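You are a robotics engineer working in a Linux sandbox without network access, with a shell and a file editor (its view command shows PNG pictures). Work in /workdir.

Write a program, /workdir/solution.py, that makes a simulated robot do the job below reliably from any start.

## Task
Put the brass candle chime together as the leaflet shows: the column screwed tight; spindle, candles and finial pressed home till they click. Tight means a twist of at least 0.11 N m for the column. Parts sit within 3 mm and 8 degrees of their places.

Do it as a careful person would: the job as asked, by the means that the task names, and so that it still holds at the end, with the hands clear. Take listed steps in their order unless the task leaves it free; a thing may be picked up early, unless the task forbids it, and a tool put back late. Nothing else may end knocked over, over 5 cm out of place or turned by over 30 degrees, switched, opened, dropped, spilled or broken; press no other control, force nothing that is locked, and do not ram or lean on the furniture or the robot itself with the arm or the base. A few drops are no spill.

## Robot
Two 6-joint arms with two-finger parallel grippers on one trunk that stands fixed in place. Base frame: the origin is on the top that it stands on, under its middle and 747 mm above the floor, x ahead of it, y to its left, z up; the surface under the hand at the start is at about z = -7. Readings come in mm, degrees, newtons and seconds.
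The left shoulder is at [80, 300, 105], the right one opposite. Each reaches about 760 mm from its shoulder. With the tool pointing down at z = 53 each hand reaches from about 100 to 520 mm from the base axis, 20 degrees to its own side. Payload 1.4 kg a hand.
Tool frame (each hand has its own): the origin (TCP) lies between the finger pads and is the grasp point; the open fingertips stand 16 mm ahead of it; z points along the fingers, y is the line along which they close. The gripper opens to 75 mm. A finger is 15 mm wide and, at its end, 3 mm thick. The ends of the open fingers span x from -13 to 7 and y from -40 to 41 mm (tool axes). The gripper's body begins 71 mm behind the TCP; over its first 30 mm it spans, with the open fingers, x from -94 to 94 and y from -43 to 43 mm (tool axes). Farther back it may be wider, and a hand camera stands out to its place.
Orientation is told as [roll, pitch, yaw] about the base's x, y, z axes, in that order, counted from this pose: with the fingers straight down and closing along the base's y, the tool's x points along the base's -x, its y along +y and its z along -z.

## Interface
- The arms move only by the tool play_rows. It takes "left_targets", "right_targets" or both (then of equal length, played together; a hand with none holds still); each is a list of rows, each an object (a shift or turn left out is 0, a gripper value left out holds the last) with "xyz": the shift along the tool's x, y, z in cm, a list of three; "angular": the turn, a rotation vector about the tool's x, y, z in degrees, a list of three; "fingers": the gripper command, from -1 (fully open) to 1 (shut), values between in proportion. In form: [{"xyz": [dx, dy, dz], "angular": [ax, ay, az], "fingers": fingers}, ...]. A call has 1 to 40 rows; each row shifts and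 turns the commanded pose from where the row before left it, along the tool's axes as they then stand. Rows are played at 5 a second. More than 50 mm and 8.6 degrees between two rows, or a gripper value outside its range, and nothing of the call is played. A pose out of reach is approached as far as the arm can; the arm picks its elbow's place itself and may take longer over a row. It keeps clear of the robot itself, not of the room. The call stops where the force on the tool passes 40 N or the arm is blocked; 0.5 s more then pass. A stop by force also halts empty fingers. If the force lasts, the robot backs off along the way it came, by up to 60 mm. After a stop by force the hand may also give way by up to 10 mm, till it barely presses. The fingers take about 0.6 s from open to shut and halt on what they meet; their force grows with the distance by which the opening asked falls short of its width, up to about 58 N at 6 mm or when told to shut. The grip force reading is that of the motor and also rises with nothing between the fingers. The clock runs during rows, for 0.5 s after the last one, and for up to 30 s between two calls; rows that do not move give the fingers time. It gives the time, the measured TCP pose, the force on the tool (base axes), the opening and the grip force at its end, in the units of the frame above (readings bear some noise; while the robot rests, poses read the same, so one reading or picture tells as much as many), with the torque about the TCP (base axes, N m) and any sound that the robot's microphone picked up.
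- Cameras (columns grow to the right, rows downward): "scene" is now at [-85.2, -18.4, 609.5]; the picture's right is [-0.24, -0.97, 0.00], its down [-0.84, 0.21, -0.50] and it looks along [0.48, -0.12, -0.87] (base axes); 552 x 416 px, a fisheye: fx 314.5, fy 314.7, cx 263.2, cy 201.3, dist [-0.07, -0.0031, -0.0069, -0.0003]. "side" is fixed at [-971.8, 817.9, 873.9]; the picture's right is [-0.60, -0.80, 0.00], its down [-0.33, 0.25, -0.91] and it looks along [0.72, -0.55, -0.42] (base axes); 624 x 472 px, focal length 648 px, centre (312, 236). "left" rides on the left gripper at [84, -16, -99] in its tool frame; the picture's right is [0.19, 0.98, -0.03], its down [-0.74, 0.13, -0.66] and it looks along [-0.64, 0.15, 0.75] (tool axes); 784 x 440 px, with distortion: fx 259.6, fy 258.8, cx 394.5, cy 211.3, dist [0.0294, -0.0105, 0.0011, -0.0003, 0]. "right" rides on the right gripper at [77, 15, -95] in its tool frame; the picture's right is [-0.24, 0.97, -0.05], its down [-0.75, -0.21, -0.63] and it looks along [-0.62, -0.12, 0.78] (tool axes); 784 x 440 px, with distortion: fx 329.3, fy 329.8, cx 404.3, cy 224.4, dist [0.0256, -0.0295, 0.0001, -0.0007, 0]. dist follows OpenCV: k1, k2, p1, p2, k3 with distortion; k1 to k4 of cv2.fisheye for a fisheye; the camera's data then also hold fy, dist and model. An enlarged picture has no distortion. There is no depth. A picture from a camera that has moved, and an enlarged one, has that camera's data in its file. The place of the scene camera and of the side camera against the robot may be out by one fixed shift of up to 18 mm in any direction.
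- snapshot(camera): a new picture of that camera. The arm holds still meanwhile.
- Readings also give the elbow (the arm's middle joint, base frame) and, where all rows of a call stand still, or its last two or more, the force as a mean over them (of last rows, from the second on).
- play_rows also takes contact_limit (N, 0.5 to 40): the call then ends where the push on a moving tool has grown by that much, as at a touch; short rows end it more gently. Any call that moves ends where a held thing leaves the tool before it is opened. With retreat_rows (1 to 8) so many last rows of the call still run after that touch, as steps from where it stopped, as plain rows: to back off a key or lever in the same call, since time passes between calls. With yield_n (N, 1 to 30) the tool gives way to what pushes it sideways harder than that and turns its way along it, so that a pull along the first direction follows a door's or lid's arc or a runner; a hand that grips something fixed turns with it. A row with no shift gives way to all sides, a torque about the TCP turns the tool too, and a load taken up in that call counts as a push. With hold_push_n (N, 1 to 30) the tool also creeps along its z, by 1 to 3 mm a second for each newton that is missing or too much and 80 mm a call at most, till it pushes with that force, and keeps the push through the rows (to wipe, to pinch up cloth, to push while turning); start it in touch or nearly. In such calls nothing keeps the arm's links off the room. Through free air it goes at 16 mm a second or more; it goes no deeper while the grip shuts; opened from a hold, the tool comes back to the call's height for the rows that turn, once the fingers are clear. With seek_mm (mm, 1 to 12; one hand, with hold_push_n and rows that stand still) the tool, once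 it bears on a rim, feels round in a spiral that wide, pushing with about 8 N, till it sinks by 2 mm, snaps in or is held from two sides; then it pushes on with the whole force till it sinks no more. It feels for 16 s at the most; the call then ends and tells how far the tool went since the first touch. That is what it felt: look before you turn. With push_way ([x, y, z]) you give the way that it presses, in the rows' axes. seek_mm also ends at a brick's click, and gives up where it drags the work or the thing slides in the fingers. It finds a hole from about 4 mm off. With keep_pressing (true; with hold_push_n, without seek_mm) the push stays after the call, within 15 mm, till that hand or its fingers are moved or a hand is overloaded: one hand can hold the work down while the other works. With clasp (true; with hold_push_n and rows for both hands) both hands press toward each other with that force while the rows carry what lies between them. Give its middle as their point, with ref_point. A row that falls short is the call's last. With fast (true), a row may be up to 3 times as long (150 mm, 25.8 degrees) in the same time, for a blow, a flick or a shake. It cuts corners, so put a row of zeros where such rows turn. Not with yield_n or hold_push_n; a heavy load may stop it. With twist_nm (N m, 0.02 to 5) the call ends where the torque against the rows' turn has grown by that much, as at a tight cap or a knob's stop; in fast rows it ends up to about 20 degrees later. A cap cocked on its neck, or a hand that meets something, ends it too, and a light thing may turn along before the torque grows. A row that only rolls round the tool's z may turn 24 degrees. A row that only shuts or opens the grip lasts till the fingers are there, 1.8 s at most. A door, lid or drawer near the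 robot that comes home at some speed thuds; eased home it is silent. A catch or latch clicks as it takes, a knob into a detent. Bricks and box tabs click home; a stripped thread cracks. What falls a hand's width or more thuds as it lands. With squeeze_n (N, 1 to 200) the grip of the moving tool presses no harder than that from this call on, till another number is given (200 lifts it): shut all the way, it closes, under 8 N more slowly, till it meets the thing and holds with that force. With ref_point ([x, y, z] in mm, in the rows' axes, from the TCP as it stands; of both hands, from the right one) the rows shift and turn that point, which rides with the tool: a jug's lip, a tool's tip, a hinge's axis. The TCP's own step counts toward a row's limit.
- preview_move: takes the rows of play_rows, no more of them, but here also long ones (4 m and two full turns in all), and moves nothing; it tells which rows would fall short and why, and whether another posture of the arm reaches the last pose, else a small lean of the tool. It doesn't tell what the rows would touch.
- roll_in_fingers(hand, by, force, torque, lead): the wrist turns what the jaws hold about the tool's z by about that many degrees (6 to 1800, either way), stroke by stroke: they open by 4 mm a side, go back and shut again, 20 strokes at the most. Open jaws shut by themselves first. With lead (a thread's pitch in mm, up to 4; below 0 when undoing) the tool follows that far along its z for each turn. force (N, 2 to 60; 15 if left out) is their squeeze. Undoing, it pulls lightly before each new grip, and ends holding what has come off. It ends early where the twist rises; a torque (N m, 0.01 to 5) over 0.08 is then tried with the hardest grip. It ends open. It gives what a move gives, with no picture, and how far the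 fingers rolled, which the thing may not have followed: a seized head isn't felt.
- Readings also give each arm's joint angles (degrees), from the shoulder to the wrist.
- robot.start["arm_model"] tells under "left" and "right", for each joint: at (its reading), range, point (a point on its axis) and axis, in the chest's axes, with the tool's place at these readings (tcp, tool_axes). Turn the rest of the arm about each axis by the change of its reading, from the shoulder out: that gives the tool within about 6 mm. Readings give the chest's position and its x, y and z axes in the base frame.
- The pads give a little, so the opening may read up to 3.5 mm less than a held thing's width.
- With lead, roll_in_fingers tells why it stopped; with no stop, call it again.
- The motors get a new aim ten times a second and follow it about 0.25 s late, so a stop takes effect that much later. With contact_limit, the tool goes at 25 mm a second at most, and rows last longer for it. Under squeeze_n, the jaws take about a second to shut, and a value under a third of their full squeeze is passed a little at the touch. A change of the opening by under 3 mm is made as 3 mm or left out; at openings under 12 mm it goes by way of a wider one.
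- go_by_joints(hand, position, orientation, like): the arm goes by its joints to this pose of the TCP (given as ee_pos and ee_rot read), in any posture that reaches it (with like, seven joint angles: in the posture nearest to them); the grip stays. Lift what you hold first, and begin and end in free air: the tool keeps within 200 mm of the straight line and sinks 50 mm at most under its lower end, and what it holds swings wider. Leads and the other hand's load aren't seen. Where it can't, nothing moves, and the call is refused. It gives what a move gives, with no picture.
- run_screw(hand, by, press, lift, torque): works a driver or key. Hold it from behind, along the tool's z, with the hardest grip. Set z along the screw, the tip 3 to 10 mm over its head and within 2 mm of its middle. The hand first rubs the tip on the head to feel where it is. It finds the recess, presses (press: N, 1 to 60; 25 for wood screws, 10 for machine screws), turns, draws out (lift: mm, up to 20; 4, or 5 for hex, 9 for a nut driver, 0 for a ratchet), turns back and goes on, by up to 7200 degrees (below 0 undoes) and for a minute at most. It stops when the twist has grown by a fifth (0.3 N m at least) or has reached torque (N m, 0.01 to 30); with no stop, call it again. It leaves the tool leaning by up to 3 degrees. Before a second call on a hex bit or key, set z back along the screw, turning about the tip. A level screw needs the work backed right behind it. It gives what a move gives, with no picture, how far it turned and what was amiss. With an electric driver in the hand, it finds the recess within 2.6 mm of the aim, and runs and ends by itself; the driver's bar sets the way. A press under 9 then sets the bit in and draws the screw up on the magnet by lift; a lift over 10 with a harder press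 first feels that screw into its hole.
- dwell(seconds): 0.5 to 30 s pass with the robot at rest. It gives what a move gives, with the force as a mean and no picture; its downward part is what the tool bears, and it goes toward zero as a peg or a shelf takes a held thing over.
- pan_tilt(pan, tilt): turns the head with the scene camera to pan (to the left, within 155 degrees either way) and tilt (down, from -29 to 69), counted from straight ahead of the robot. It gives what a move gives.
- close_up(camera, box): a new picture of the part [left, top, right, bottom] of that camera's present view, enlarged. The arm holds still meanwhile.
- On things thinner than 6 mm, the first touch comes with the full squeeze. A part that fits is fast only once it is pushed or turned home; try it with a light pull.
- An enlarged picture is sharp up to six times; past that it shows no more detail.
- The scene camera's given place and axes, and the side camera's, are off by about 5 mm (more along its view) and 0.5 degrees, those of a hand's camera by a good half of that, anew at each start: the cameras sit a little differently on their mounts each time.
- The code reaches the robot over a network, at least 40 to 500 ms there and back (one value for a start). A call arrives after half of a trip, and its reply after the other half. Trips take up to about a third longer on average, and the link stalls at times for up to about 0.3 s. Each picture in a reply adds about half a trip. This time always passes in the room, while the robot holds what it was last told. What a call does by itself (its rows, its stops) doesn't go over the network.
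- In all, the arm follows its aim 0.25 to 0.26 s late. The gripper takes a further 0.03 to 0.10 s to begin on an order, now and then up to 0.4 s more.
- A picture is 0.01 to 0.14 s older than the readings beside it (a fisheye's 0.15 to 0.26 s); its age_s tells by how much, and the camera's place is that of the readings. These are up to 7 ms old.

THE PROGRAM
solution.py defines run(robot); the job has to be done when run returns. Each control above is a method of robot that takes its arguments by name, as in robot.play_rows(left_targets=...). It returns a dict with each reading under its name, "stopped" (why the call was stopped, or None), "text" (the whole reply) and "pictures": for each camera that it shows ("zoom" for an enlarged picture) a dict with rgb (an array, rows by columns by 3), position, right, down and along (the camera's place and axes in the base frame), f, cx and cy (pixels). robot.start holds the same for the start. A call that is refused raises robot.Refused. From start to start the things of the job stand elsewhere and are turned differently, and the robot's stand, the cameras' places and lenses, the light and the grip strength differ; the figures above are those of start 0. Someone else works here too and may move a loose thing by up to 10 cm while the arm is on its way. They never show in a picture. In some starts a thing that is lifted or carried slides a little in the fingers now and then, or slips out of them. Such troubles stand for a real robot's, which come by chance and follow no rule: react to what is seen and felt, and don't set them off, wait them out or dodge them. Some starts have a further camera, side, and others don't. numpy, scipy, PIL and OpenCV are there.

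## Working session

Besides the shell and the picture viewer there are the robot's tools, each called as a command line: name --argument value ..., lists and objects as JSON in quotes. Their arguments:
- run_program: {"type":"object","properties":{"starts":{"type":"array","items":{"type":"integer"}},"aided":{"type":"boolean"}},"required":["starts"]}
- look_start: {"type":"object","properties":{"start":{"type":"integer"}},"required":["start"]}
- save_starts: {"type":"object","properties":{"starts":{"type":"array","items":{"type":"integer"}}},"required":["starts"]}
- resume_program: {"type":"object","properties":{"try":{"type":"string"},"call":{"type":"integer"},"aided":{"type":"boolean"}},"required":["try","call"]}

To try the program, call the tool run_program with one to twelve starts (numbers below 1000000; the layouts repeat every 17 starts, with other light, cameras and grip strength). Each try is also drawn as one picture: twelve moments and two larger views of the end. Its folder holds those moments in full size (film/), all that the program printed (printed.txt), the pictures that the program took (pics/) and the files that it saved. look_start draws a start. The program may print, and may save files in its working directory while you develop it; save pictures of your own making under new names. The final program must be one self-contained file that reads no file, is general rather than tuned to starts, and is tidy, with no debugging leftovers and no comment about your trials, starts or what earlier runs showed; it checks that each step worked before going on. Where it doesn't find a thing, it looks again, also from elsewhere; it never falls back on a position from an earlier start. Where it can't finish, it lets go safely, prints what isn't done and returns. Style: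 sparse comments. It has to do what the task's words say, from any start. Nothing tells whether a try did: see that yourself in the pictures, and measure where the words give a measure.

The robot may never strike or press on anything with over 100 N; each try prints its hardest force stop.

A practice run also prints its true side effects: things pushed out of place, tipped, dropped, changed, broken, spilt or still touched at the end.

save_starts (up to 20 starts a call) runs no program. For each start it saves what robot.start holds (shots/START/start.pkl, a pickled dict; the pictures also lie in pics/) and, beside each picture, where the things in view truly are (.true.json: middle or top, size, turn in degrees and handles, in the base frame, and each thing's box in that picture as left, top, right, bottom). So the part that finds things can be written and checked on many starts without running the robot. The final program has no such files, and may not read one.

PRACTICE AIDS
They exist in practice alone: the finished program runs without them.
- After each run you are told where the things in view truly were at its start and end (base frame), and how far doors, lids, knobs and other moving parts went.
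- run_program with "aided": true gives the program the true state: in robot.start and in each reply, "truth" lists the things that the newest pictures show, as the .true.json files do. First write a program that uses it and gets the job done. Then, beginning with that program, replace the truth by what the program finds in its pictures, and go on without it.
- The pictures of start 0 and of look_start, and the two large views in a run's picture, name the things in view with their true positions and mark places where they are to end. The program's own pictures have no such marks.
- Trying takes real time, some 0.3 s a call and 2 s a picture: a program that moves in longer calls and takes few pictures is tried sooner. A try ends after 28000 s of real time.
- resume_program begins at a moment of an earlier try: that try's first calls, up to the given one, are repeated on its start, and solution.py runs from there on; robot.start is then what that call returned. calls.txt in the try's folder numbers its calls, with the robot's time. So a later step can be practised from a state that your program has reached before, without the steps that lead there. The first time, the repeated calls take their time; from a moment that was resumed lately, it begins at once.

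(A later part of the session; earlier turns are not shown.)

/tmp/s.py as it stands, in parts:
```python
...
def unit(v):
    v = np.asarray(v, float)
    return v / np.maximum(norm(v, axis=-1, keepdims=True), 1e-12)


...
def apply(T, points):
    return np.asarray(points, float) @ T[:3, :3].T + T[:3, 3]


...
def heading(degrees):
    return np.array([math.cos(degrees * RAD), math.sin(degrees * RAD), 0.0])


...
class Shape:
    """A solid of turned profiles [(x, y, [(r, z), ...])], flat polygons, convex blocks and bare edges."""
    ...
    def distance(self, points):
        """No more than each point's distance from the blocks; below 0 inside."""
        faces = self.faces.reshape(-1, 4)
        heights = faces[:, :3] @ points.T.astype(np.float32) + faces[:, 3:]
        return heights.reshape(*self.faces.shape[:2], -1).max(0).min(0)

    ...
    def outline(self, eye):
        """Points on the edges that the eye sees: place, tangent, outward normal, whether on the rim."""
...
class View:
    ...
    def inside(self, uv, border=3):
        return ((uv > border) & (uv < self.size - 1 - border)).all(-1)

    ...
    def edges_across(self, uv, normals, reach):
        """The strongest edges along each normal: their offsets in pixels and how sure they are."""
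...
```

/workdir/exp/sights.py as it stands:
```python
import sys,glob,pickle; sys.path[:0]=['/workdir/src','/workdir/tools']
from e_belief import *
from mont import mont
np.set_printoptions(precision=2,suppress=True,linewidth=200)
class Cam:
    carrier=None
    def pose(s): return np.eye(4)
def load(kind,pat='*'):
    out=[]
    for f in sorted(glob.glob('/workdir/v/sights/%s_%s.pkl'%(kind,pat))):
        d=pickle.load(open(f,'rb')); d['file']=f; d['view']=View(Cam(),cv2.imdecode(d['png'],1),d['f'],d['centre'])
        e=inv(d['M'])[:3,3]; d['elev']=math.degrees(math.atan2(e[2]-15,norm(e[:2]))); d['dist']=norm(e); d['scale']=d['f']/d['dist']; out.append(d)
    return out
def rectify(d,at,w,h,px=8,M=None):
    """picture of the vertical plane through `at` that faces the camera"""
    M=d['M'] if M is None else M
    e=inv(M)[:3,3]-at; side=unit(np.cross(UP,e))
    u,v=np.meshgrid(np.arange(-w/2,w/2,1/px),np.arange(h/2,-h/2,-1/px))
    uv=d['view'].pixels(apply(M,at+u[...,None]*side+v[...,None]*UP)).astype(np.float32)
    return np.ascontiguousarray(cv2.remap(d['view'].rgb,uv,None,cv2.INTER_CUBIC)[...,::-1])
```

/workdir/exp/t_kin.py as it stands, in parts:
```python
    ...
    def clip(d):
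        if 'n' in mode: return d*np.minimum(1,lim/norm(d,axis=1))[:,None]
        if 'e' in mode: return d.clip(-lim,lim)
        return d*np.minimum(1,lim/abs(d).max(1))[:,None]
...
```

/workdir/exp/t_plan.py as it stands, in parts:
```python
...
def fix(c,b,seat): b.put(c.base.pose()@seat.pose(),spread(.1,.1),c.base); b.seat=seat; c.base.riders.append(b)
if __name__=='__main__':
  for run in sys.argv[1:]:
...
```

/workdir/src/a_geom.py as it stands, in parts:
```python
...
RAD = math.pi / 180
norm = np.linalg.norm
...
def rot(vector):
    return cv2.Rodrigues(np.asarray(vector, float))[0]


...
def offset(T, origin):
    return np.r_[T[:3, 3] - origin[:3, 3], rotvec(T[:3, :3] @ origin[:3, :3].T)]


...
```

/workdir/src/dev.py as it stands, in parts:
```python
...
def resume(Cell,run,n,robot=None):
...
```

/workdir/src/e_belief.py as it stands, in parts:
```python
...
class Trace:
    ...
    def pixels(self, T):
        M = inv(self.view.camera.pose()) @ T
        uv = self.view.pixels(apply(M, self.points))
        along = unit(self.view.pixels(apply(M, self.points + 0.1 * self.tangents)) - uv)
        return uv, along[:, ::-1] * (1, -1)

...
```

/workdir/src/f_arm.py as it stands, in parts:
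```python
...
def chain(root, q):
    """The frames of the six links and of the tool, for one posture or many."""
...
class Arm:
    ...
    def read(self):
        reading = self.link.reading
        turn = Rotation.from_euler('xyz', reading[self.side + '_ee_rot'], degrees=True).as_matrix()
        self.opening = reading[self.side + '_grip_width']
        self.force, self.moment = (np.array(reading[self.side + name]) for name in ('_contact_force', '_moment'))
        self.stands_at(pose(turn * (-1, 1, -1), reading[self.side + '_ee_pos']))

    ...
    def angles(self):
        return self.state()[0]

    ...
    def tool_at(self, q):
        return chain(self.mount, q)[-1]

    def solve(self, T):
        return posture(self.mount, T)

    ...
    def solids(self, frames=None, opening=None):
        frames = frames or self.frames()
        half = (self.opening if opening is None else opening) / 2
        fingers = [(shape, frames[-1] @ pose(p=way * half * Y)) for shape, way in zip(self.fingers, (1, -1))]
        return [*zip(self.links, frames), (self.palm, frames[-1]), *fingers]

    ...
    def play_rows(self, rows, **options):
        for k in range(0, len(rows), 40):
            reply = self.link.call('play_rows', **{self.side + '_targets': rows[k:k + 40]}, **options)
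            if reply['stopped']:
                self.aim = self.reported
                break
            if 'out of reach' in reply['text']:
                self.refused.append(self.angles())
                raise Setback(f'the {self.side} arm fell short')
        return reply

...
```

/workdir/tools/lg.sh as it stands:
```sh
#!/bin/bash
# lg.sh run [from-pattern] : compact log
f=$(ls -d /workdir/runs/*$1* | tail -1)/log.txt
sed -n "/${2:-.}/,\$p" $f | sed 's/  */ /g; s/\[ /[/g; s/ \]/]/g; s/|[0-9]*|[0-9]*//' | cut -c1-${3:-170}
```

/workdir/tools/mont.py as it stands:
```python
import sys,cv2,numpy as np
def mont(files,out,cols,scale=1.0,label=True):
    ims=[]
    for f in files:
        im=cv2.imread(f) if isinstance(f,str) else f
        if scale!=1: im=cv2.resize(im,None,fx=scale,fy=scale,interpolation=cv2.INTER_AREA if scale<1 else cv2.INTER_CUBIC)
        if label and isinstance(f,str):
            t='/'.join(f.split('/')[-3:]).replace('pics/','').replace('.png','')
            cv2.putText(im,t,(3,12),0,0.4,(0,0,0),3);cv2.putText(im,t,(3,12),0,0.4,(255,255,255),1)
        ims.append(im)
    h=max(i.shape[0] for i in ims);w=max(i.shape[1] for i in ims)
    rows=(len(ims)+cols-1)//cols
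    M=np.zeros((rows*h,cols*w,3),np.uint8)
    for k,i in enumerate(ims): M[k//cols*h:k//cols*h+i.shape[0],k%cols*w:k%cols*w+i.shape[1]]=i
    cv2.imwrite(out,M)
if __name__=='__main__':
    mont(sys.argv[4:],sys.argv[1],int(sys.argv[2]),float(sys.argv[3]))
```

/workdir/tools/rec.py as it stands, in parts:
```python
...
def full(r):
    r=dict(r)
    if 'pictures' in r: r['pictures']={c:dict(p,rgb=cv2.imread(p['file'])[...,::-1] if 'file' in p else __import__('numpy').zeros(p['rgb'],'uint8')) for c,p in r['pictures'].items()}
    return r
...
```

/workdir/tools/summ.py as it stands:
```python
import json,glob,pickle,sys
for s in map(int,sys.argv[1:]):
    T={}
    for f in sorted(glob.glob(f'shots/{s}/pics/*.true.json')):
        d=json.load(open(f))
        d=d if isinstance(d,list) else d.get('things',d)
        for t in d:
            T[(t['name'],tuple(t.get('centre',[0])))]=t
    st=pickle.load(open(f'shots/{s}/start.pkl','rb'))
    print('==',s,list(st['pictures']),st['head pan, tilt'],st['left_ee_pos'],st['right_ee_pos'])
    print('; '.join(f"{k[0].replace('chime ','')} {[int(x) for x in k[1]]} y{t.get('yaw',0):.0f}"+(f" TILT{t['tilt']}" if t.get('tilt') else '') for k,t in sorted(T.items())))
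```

View /workdir/v/a.png

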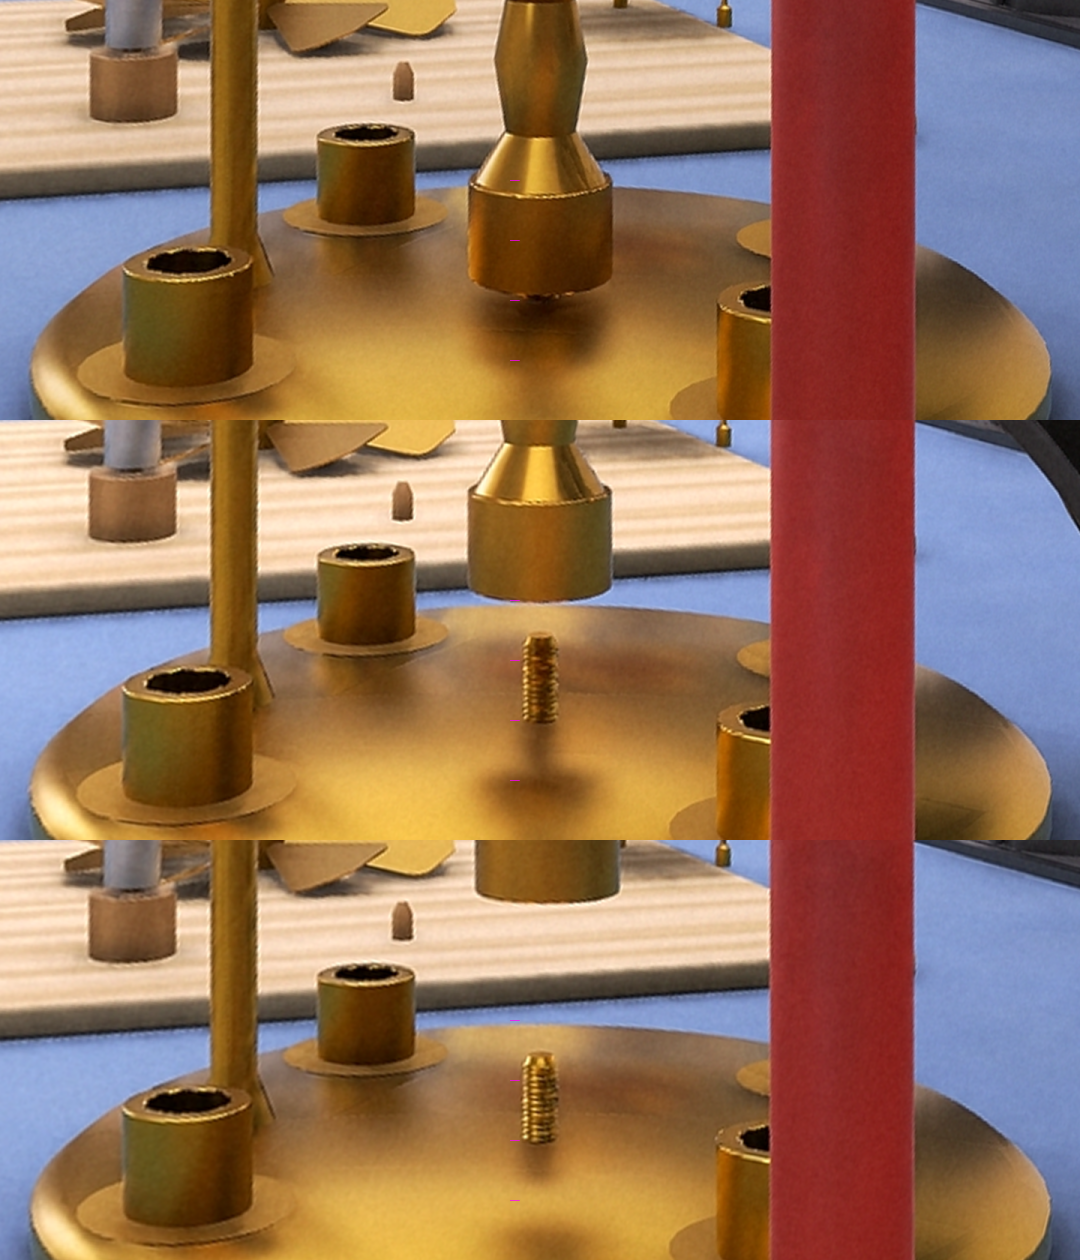

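```bash
cd /workdir && cat > exp/refine.py <<'E'
from sights import *
def distinct(D,most=40):
    out=[]
    for d in D:
        e=inv(d['M'])[:3,3]
        if all(norm(e-inv(o['M'])[:3,3])>12 for o in out): out.append(d)
    return out[:most]
def refine(fn,p,D,sig=1.0,reaches=(8,6,5,4,3,3,2.5,2.5),free_after=2):
    """fn(p) -> (lathes, plates); returns refined p"""
    keys=list(p); x0=np.array([p[k] for k in keys],float); x=x0.copy()
    def parts(x): return fn(dict(zip(keys,x)))
    for it,R in enumerate(reaches):
        L,Pl=parts(x); sh=Shape(L,Pl,step=0.8)
        segs=lambda L:np.array([(cx,cy,*a,*b) for cx,cy,pr in L for a,b in zip(pr,pr[1:])],float)
        S0=segs(L); dS=np.array([(segs(parts(x+1e-3*e)[0])-S0)/1e-3 for e in np.eye(len(x))])
        ed=lambda Pl:np.array([(*a,*b) for c in Pl for a,b in zip(c,np.roll(c,-1,0))],float).reshape(-1,6)
        E0=ed(Pl); dE=np.array([(ed(parts(x+1e-3*e)[1])-E0)/1e-3 for e in np.eye(len(x))])
        H=np.eye(len(x))/sig**2; g=(x0-x)/sig**2; back=[]; res=[]; sup=[]
        for d in D:
            M,v=d['M'],d['view']; P,t,n,rim=sh.outline(inv(M)[:3,3])
            ok=v.inside(v.pixels(apply(M,P)),10)
            if len(d['hidden']): ok&=cKDTree(d['hidden']).query(P)[0]>cKDTree(d['shown']).query(P)[0]+2
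            P,t=P[ok],t[ok]; pix=lambda P:v.pixels(apply(M,P)); u=pix(P); a=unit(pix(P+0.1*t)-u)[:,::-1]*(1,-1)
            off,sure=v.edges_across(u,a,R); w=sure*np.exp(-0.5*(off/(R/2.5))**2); tot=w.sum(1)+1e-9; r=(w*off).sum(1)/tot; w=tot/(tot+.15)/20
            G=np.column_stack([((pix(P+1e-3*e)-u)*a).sum(1)/1e-3 for e in np.eye(3)])
            rel=P[:,None,:2]-S0[:,:2]; rz=np.stack([norm(rel,axis=2),np.broadcast_to(P[:,2:],rel.shape[:2])],-1); A,B=S0[:,2:4],S0[:,4:]
            tt=np.clip(((rz-A)*(B-A)).sum(2)/(((B-A)**2).sum(1)+1e-9),0,1); dist=norm(rz-A-tt[...,None]*(B-A),axis=2); k=dist.argmin(1); i=np.arange(len(P)); tt=tt[i,k]; rad=unit(rel[i,k])
            q=dS[:,k]; drz=q[...,2:4]*(1-tt)[:,None]+q[...,4:]*tt[:,None]; dP=np.concatenate([q[...,:2]+rad*drz[...,:1],drz[...,1:]],-1)
            if len(E0):
                A,B=E0[:,:3],E0[:,3:]; te=np.clip(((P[:,None]-A)*(B-A)).sum(2)/((B-A)**2).sum(1),0,1); de=norm(P[:,None]-A-te[...,None]*(B-A),axis=2); ke=de.argmin(1); te=te[i,ke]; on=de[i,ke]<dist[i,k]
                dP[:,on]=(dE[:,ke,:3]*(1-te)[:,None]+dE[:,ke,3:]*te[:,None])[:,on]
            Js=(dP*G).sum(2).T*(it>=free_after); Jp=np.hstack([G,np.cross(P-sh.middle,G)])
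            d.setdefault('M0',M); prior=np.r_[np.full(3,1/2.5**2),np.full(3,1/(1.0*RAD)**2)]; d.setdefault('dx',np.zeros(6))
            Hp=np.linalg.inv(Jp.T@(Jp*w[:,None])+np.diag(prior)); C=Js.T@(Jp*w[:,None]); gp=Jp.T@(w*r)-prior*d['dx']
            H=H+Js.T@(Js*w[:,None])-C@Hp@C.T; g=g+Js.T@(w*r)-C@Hp@gp; back.append((d,Hp,C,gp)); res.append(r[w>.02]); hit=((abs(off)<1.2)&(sure>.1)).any(1); sup.append(hit.mean()); d['uv'],d['hit']=u,hit
        dx=np.linalg.solve(H,g); x+=dx
        for d,Hp,C,gp in back:
            s=Hp@(gp-C.T@dx); d['dx']+=s; d['M']=d['M']@pose(p=sh.middle)@pose(rot(s[3:]),s[:3])@pose(p=-sh.middle)
    sd=np.sqrt(np.linalg.inv(H).diagonal())
    print(len(D),'views rms %.2f support %.3f'%(np.sqrt(np.mean(np.concatenate(res)**2)),np.mean(sup)),' '.join('%s=%.2f(%.2f)'%z for z in zip(keys,x,sd)))
    return dict(zip(keys,x))
def draw(d,k=2):
    im=cv2.resize(np.ascontiguousarray(d['view'].rgb[...,::-1]),None,fx=k,fy=k,interpolation=cv2.INTER_CUBIC)
    for a,h in zip(d['uv'][::2],d['hit'][::2]): cv2.circle(im,tuple((((a+.5)*k-.5)*16).astype(int)),14,(0,255,0) if h else (255,0,255),-1,16,4)
    lo,hi=(d['uv'].min(0)*k-10).clip(0).astype(int),(d['uv'].max(0)*k+10).astype(int)
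    return im[lo[1]:hi[1],lo[0]:hi[0]]
def base(p):
    g=lambda *k:tuple(p[x] if isinstance(x,str) else x for x in k)
    L=[(0,0,[(0,0),g(82,'z0'),g(82,'z1'),g('r1','z2'),g(60,'z3'),(0,12)]),(0,0,[(4,12),g('sr',12),g('sr','sz'),g('st',26),(0,26)])]
    for s in(1,-1): L.append((s*p['P'],0,[g(9,'pz0'),g('pr0','pz0'),g('pr','pz'),g('pr','pz2'),g('pin','pz2'),g('pin','pz3'),g('pt',100),(0,100)]))
    for a in(45,135,225,315): L.append((*(p['C']*heading(a))[:2],[(p['pan']-3,p['cz']-1),g('pan','cz'),g('cr','cz1'),g('cr','cz2'),g('ci','cz2'),g('ci',12)]))
    return L,[]
def column(p):
    g=lambda *k:tuple(p[x] if isinstance(x,str) else x for x in k)
    return [(0,0,[g('h',3),g('h',0),g('R',0),g('R','z1'),g('r1','z1'),g('r2','z2'),g('r3','z3'),g('r4','z4'),g('r5','z5'),g('R2','z5'),g('R2','z6'),g('r6','z6'),g('r6',85),g('b',85),g('b',82)])],[]
if __name__=='__main__':
    D=distinct(load('base'))
    refine(base,dict(z0=0,z1=7,r1=79,z2=9.5,z3=10.5,sr=3,sz=24.5,st=2,P=54,pr0=7,pz0=10.5,pr=4,pz=20,pz2=86,pin=2,pz3=97.5,pt=1,C=62.2,pan=16,cz=12.5,cz1=12.5,cr=9.4,cz2=28,ci=6.2),D)
    D.sort(key=lambda d:-d['scale']); ims=[draw(d) for d in D[:4:3]]
    D=distinct(load('column'))
    refine(column,dict(h=3.3,R=12,z1=15,r1=11.2,r2=6,z2=24,r3=7.75,z3=35,r4=5.9,z4=45,r5=10,z5=52,R2=12.3,z6=67,r6=7.5,b=2.6),D)
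    mont(ims,'/workdir/v/a.png',2,1)
E
cd exp && python3 refine.py
```

```text
40 views rms 0.47 support 0.835 z0=-0.18(0.22) z1=7.42(0.18) r1=78.81(0.63) z2=10.45(0.47) z3=10.50(1.00) sr=2.90(0.07) sz=24.42(0.57) st=1.82(0.15) P=54.12(0.05) pr0=6.81(0.05) pz0=11.60(0.16) pr=3.89(0.02) pz=19.64(0.41) pz2=84.82(0.15) pin=1.88(0.04) pz3=97.39(0.40) pt=0.84(0.08) C=62.37(0.05) pan=16.03(0.03) cz=12.31(0.13) cz1=12.50(1.00) cr=9.31(0.02) cz2=27.51(0.12) ci=6.13(0.03)
35 views rms 0.67 support 0.791 h=3.30(1.00) R=11.93(0.03) z1=15.62(0.08) r1=10.79(0.03) r2=5.78(0.10) z2=24.26(0.41) r3=7.86(0.06) z3=35.39(0.33) r4=5.99(0.24) z4=45.60(0.58) r5=10.48(0.63) z5=52.03(0.08) R2=12.32(0.03) z6=67.07(0.05) r6=7.43(0.02) b=2.69(0.04)
```

View /workdir/v/a.png

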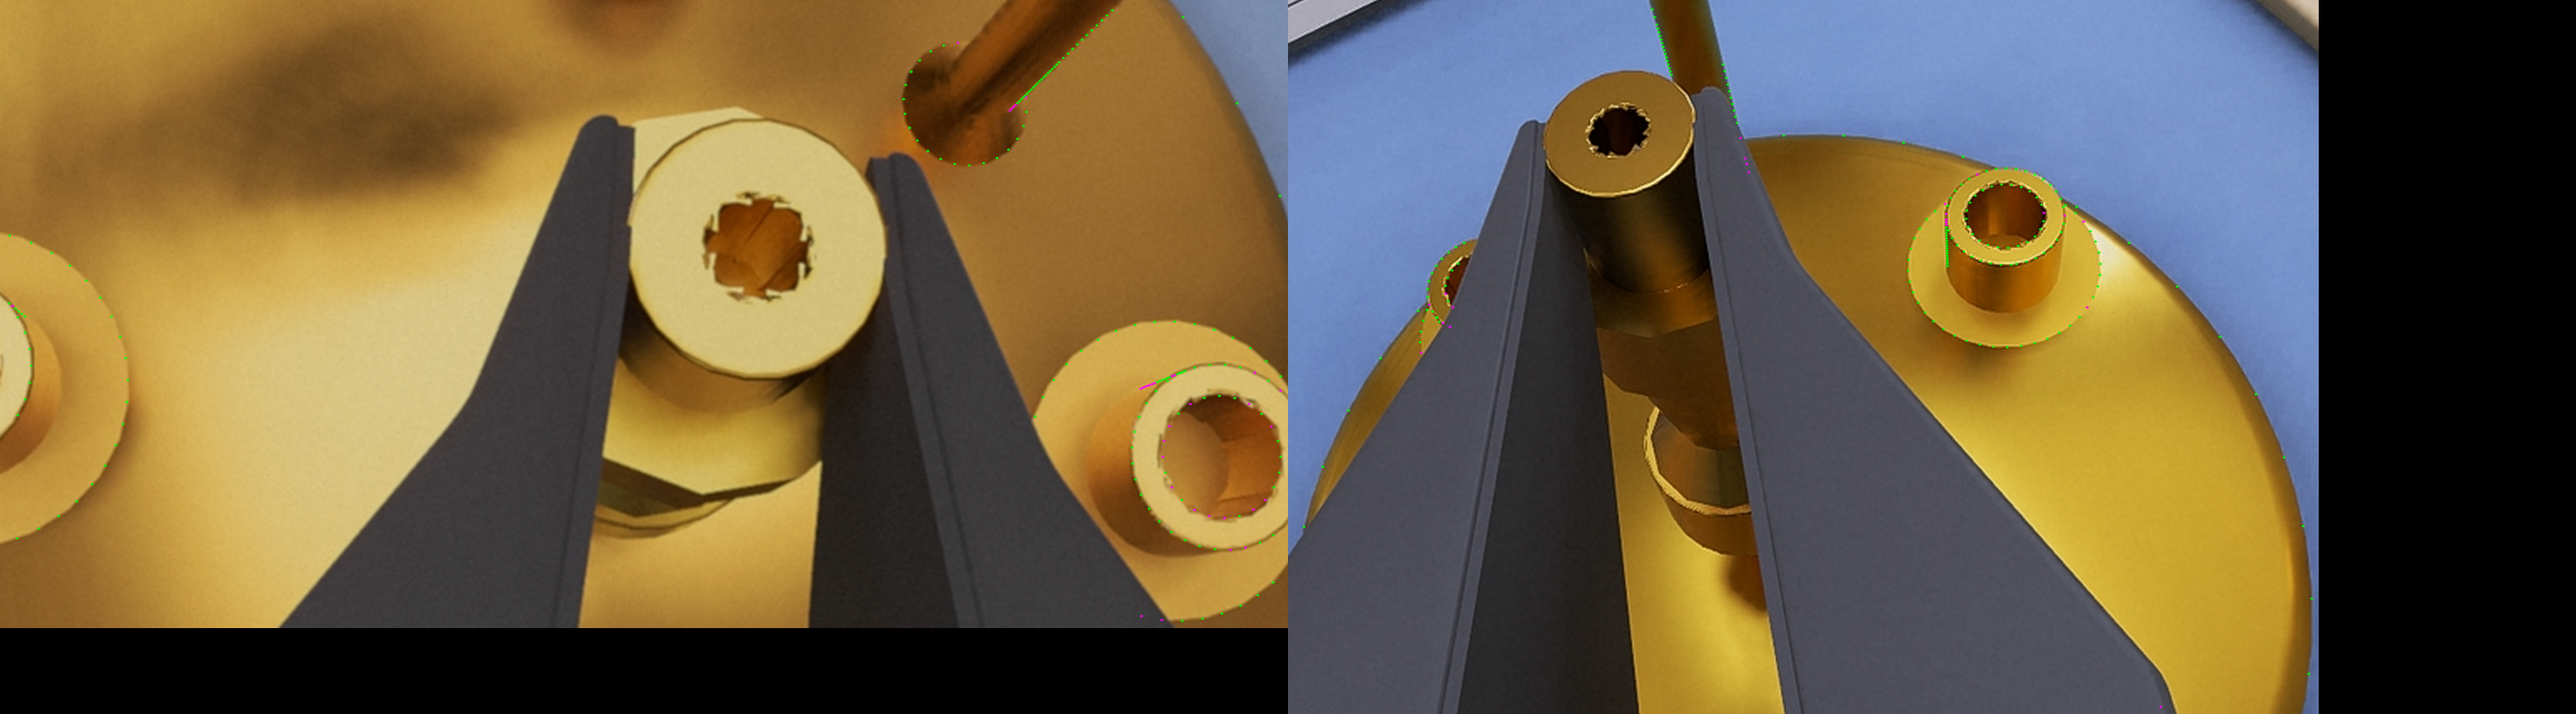

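```bash
cd /workdir && tools/lg.sh 031_start30 PLAN 330 | grep "PLAN\|SETB\|>>\|lowered\|grasp miss\|RELOC" | head -50; python3 tools/summ.py 13 | tail -1 | cut -c1-700
```

```text
77 PLAN column 10.02 left -54 15 [0 0] off [-0.7 -0.7 0.2] tilt 89/89
85 >> play_rows None [left hand out of reach, approached as far as the arm can: row 4 (row 4: the arm would meet the robot's body; short by 5.0 mm and 0.0 degrees)]
85 SETBACK the left arm fell short
92 PLAN column 14.34 right -72 15 [0 0] off [-0.4 -0.8 -1.1] tilt 88/88
101 grasp miss [-0.44 0.07 0.24]
122 lowered [-0.62 -0.82 23.46] [-0.4 -0.6 0.] true r1 h26 y116 t0
127 lowered [-1.34 -1.92 23.63] [-1.1 0.7 0.] true r2 h26 y116 t1
143 lowered [0.19 -1.94 23.65] [-0.5 -1.5 -0.4] true r1 h26 y116 t1
163 lowered [0.45 -0.73 19.39] [-0.2 -0.7 -1.4] true r1 h21 y116 t0
175 >> play_rows None [right hand out of reach, approached as far as the arm can: row 20 (row 20: joint 4 at its end (1 is at the shoulder); short by 5.0 mm and 2.0 degrees)]
175 SETBACK the right arm fell short
176 >> play_rows None [right hand out of reach, approached as far as the arm can: row 2 (row 2: joint 4 at its end (1 is at the shoulder); short by 6.0 mm and 0.0 degrees)]
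176 SETBACK the right arm fell short
189 grasp miss [-3.93 1.71 -13.86]
193 grasp miss [-2.59 0.06 -14.32]
197 grasp miss [-1.82 1.31 -12.62]
197 SETBACK the fingers did not get round the column
210 grasp miss [-3.94 0.44 -17.42]
214 grasp miss [-3.25 0.06 -14.72]
218 grasp miss [-3.09 0.54 -13.51]
218 SETBACK the fingers did not get round the column
bell [191, 245, 11] y80; bell [463, 133, 19] y-131; boat carousel [238, -296, 44] y51; brass parts board [335, -273, 8] y-92; candle board [402, 190, 8] y-108; base [365, -6, 46] y-30; candle [322, 168, 46] y-174; candle [339, 277, 46] y-128; candle [388, 147, 46] y23; candle [417, 256, 46] y29; column [143, -151, 8] y6 TILT89; fan wheel [359, -323, 16] y-30; finial [326, -420, 6] y-103 TILT110; leaflet [617, -22, 128] y-97; spindle [413, -196, 61] y-92; yellow napkin [459, 615, 11] y0
```

```bash
cd /workdir && python3 - <<'E'
import sys; sys.path[:0]=['tools','src']
import rec
L=rec.load('runs/031_start30',False)
print(L[0][3]['arm_model']['right']['range'])
for n,name,k,r in L:
    if n in (84,85,175,176,186,187,188,189,192,196) and name=='play_rows':
        s='left' if n<90 else 'right'
        print(n,r[s+'_joint angles'],r[s+'_contact_force'],r[s+'_ee_pos'],r[s+'_grip_width'])
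E
tools/lg.sh 031_start30 PLAN 130 | awk '$1>=180 && $1<=193' | grep -v "s/" | head -30; python3 tools/mont.py v/a.png 3 0.6 $(tools/lg.sh 031_start30 PLAN 130 | awk '$1>=184 && $1<=193 && $2=="sight" && $4 ~ /r.colu/ {printf "runs/031_start30/dbg/%04d.jpg ", substr($3,2)}')
```

```text
[[-148.0, 173.0], [-88.0, 118.0], [0.0, 0.0], [2.0, 175.0], [-88.0, 88.0], [2.0, 178.0], [-118.0, 118.0]]
85 [93.7, 35.2, 0.0, 80.9, 55.1, 126.9, 99.2] [0.2, 0.5, 0.5] [95.4, -164.1, 37.4] 31.0
175 [41.0, 34.6, 0.0, 55.6, 87.7, 75.0, -74.7] [-2.8, -3.2, -2.3] [370.2, -27.9, 135.8] 41.0
176 [40.7, 32.8, 0.0, 56.5, 87.7, 74.7, -74.4] [-2.7, -1.6, -2.0] [367.8, -31.6, 144.1] 41.0
186 [42.2, 34.8, 0.0, 70.4, 70.7, 75.8, -60.5] [-0.5, -0.8, -0.1] [367.6, -16.0, 70.1] 41.0
187 [42.4, 34.8, 0.0, 72.1, 68.9, 75.8, -60.4] [1.2, -0.4, -0.1] [366.6, -14.4, 62.5] 41.0
188 [42.5, 34.8, 0.0, 72.1, 69.1, 75.8, -60.4] [0.1, -0.2, -0.5] [365.9, -14.9, 62.6] 41.0
192 [42.6, 34.5, 0.0, 72.6, 68.7, 75.9, -60.2] [-0.1, -0.1, -0.4] [364.7, -14.9, 62.4] 41.0
196 [42.5, 34.5, 0.0, 72.2, 68.9, 75.9, -60.2] [0.6, -1.0, -0.5] [366.2, -14.2, 64.1] 41.0
181 sight #168 r/colu:0.84(260) [-0.6 1. -0.8] [2.2 2.2 2.1] 0.00 1.00
182 sight #169 r/base:0.78(192) [0. -1.1 0.4] [0.7 0.7 0.8] 0.00 0.61
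182 sight #170 r/candb:0.88(166) [0.3 -0. -1.7] [1. 0.9 0.8] 0.00 0.64
183 settle [-1.72 4.17 -13.41] [-0.64 1.82 -4. 4. 0.2 -0.4]
184 settle [0.01 0.73 -9.97] [-0.67 1.91 -4. 4. 0.17 -0.54]
185 sight #171 r/colu:0.84(260) [0. 0.1 0.2] [1.5 1.5 1.3] 0.00 1.00
189 sight #172 r/colu:0.87(260) [-0.6 0.6 0.1] [1.4 1.4 1.1] 0.00 1.00
189 grasp miss [-3.93 1.71 -13.86]
193 sight #173 r/colu:0.83(260) [0.5 -0.5 -0.1] [1.1 1.2 0.8] 0.00 1.00
193 grasp miss [-2.59 0.06 -14.32]
```

View /workdir/v/a.png

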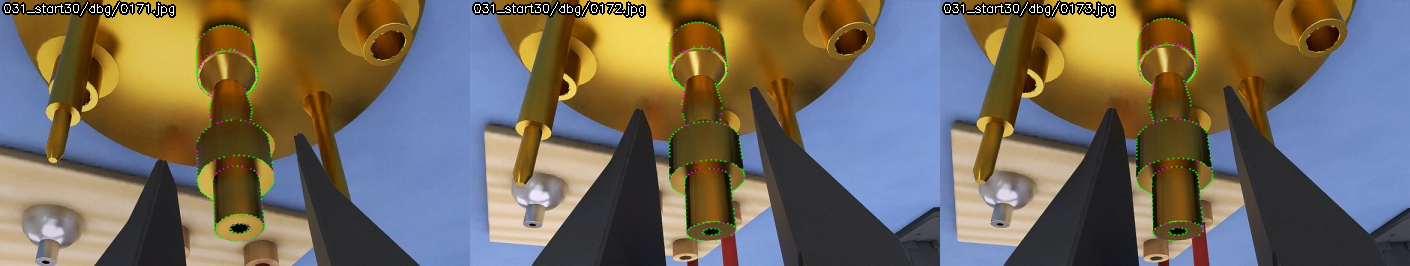

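```bash
cd /workdir && python3 - <<'E'
import sys; sys.path[:0]=['tools','src']
import rec
from a_geom import *
np.set_printoptions(precision=1,suppress=True)
L=rec.load('runs/031_start30',False)
def rep(r,s): return pose(Rotation.from_euler('xyz',r[s+'_ee_rot'],degrees=True).as_matrix()*(-1,1,-1),r[s+'_ee_pos'])
for s,ns in(('left',range(78,90)),('right',range(170,185))):
    A=rep(L[0][3],s); t=0
    for n,name,k,r in L:
        if name=='play_rows' and s+'_targets' in k:
            P=[]
            for row in k[s+'_targets']:
                A=A@pose(rot(np.array(row.get('angular',[0,0,0]))*RAD),np.array(row.get('xyz',[0,0,0]))*10); P.append(A)
            if n in ns:
                print(s,n,len(P),'dt %.1f'%(r['time_s']-t),offset(rep(r,s),A)/np.r_[1,1,1,RAD,RAD,RAD],[l[50:] for l in r['text'].split('\n') if 'reach' in l])
                if 'reach' in r['text']: print('   ',[round(norm(offset(rep(r,s),p)[:3])) for p in P])
        t=r.get('time_s',t)
E
```

```text
left 78 2 dt 4.0 [  6.6  -0.8 -23.9  -0.2   0.1   0.2] []
left 79 37 dt 8.2 [  6.6  -2.1 -19.4  -0.3  -0.   -0.1] []
left 82 13 dt 4.0 [  6.4  -0.8 -21.9  -0.1  -0.3  -0.2] []
left 83 14 dt 3.5 [  6.    0.1 -25.    0.3  -0.1   0.1] []
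left 85 5 dt 1.8 [  1.7  -1.  -14.4  -0.9   0.    0. ] ["rm can: row 4 (row 4: the arm would meet the robot's body; short by 5.0 mm and 0.0 degrees)"]
    [31, 25, 20, 14, 14]
left 86 9 dt 2.6 [  4.1   0.5 -23.6   0.5   0.3  -0. ] []
left 87 36 dt 7.9 [  3.2   1.7 -20.7  -0.1  -0.    0.2] []
right 172 5 dt 2.4 [ 0.9 -2.  -4.8 -0.5 -0.   0.3] []
right 174 2 dt 1.3 [ 1.1 -2.3 -4.1 -0.5 -0.   0.2] []
right 175 21 dt 4.7 [-0.9  0.5  5.1  1.1 -1.5  0.5] ['arm can: row 20 (row 20: joint 4 at its end (1 is at the shoulder); short by 5.0 mm and 2.0 degrees)']
    [47, 65, 100, 96, 89, 83, 78, 73, 65, 59, 54, 51, 51, 53, 59, 69, 43, 17, 2, 5, 5]
right 176 5 dt 1.3 [ -2.    1.7 -17.8   0.9  -1.2   0. ] ['arm can: row 2 (row 2: joint 4 at its end (1 is at the shoulder); short by 6.0 mm and 0.0 degrees)']
    [3, 6, 12, 18, 18]
right 177 5 dt 1.7 [ -2.1   1.7 -16.2   1.   -1.5   0.2] []
right 179 2 dt 1.2 [ -2.2   1.8 -16.5   1.   -1.5   0.2] []
right 180 6 dt 1.9 [ -2.3   3.3 -12.4   1.4  -1.7   0.2] []
right 183 13 dt 4.1 [ -1.5   3.9 -13.7   1.2  -1.4   0.1] []
right 184 13 dt 3.3 [ -1.7   4.7 -15.1   1.2  -1.4   0. ] []
```

```bash
cd /workdir && tools/lg.sh 031_start30 . 330 | grep "SETB\|>>" | head -3;  tools/lg.sh 031_start33 . 330 | grep "SETB\|>>" | head -1; python3 - <<'E'
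import sys; sys.path[:0]=['tools','src']
import rec,glob
for run in sorted(glob.glob('runs/0*')):
    try: L=rec.load(run,False)
    except Exception: continue
    for n,name,k,r in L:
        for l in r.get('text','').split('\n'):
            if 'out of reach' in l:
                s=l.split()[0]; print(run[5:],n,s,r[s+'_joint angles'],l[l.index('(')+1:][:110])
E
```

```text
68 SETBACK there is too little room round the column
69 >> play_rows None [left hand out of reach, approached as far as the arm can: row 3 (row 3: the arm would meet the other arm; short by 3.0 mm and 0.0 degrees)]
69 SETBACK the left arm fell short
158 >> play_rows stopped in row 7 (right hand): the torque grew by the amount asked; the commanded pose is now the measured one [stopped in row 7 (right hand): the torque grew by the amount asked; the commanded pose is now the measured one]
014_start30 69 right [90.1, -30.4, 0.0, 148.7, 58.7, 123.6, 88.6] row 2: the arm would meet the robot's body; short by 5.0 mm and 0.0 degrees)
014_start30 71 right [89.9, -30.4, 0.0, 148.7, 58.8, 123.6, 88.4] row 2: the arm would meet the robot's body; short by 6.0 mm and 0.0 degrees)
014_start30 73 right [89.8, -30.5, 0.0, 148.8, 58.7, 123.6, 88.2] row 2: the arm would meet the robot's body; short by 6.0 mm and 0.0 degrees)
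021_start30 86 left [88.0, 28.7, 0.0, 119.3, 69.4, 160.3, -52.6] row 3: the arm would meet the robot's body; short by 5.0 mm and 0.0 degrees)
025_start30 138 left [40.0, 30.5, 0.0, 75.7, 72.3, 89.7, 117.4] row 13: joint 6 at its end (1 is at the shoulder); short by 3.0 mm and 6.0 degrees)
026_start30 176 left [40.3, 45.4, 0.0, 44.7, 87.7, 89.4, 49.2] row 1: joint 4 at its end (1 is at the shoulder); short by 6.0 mm and 0.0 degrees)
031_start30 69 left [85.7, 44.6, 0.0, 48.1, 84.9, 107.6, 88.1] row 3: the arm would meet the other arm; short by 3.0 mm and 0.0 degrees)
031_start30 70 left [85.7, 44.7, 0.0, 46.8, 85.7, 107.6, 88.1] row 3: the arm would meet the other arm; short by 5.0 mm and 0.0 degrees)
031_start30 85 left [93.7, 35.2, 0.0, 80.9, 55.1, 126.9, 99.2] row 4: the arm would meet the robot's body; short by 5.0 mm and 0.0 degrees)
031_start30 175 right [41.0, 34.6, 0.0, 55.6, 87.7, 75.0, -74.7] row 20: joint 4 at its end (1 is at the shoulder); short by 5.0 mm and 2.0 degrees)
031_start30 176 right [40.7, 32.8, 0.0, 56.5, 87.7, 74.7, -74.4] row 2: joint 4 at its end (1 is at the shoulder); short by 6.0 mm and 0.0 degrees)
```

```bash
cd /workdir && ls runs/031_start30/*.pkl; python3 - <<'E'
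import sys; sys.path[:0]=['tools','src']
import rec,dev
from m_main import *
L=rec.load('runs/031_start30',False)
c=dev.resume(Cell,'031_start30',77)
for n,name,k,r in L:
    if n in (66,69,70,85) and 'left_ee_pos' in r:
        c.link.reading=r
        for a in c.arms: a.read()
        l,rt=c.arms
        for tag,ql,qr in(('read',l.q,rt.q),('true',l.angles(),rt.angles())):
            A=l.solids(chain(l.mount,ql)); B=rt.solids(chain(rt.mount,qr))
            D=np.array([[sa.distance(apply(inv(Ta)@Tb,sb.skin)).min() for sb,Tb in B] for sa,Ta in A])
            print(n,tag,D.min().round(),np.unravel_index(D.argmin(),D.shape),min(sa.distance(apply(inv(Ta),GUARDED.skin)).min() for sa,Ta in A[1:]).round(),l.tool_at(ql)[:3,3].round())
E
```

```text
runs/031_start30/ck64.pkl
runs/031_start30/ck77.pkl
runs/031_start30/ck92.pkl
runs/031_start30/replies.pkl
66 read -0.0 (np.int64(3), np.int64(1)) 12.0 [ 105. -160.   81.]
66 true 4.0 (np.int64(3), np.int64(1)) 12.0 [ 105. -158.   74.]
69 read -0.0 (np.int64(3), np.int64(1)) 11.0 [ 103. -160.   95.]
69 true 1.0 (np.int64(3), np.int64(1)) 11.0 [ 103. -158.   88.]
70 read -0.0 (np.int64(3), np.int64(1)) 11.0 [ 104. -161.  101.]
70 true 0.0 (np.int64(3), np.int64(1)) 11.0 [ 103. -159.   94.]
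85 read 36.0 (np.int64(3), np.int64(1)) 2.0 [  95. -164.   37.]
85 true 39.0 (np.int64(3), np.int64(1)) 2.0 [  96. -160.   29.]
```

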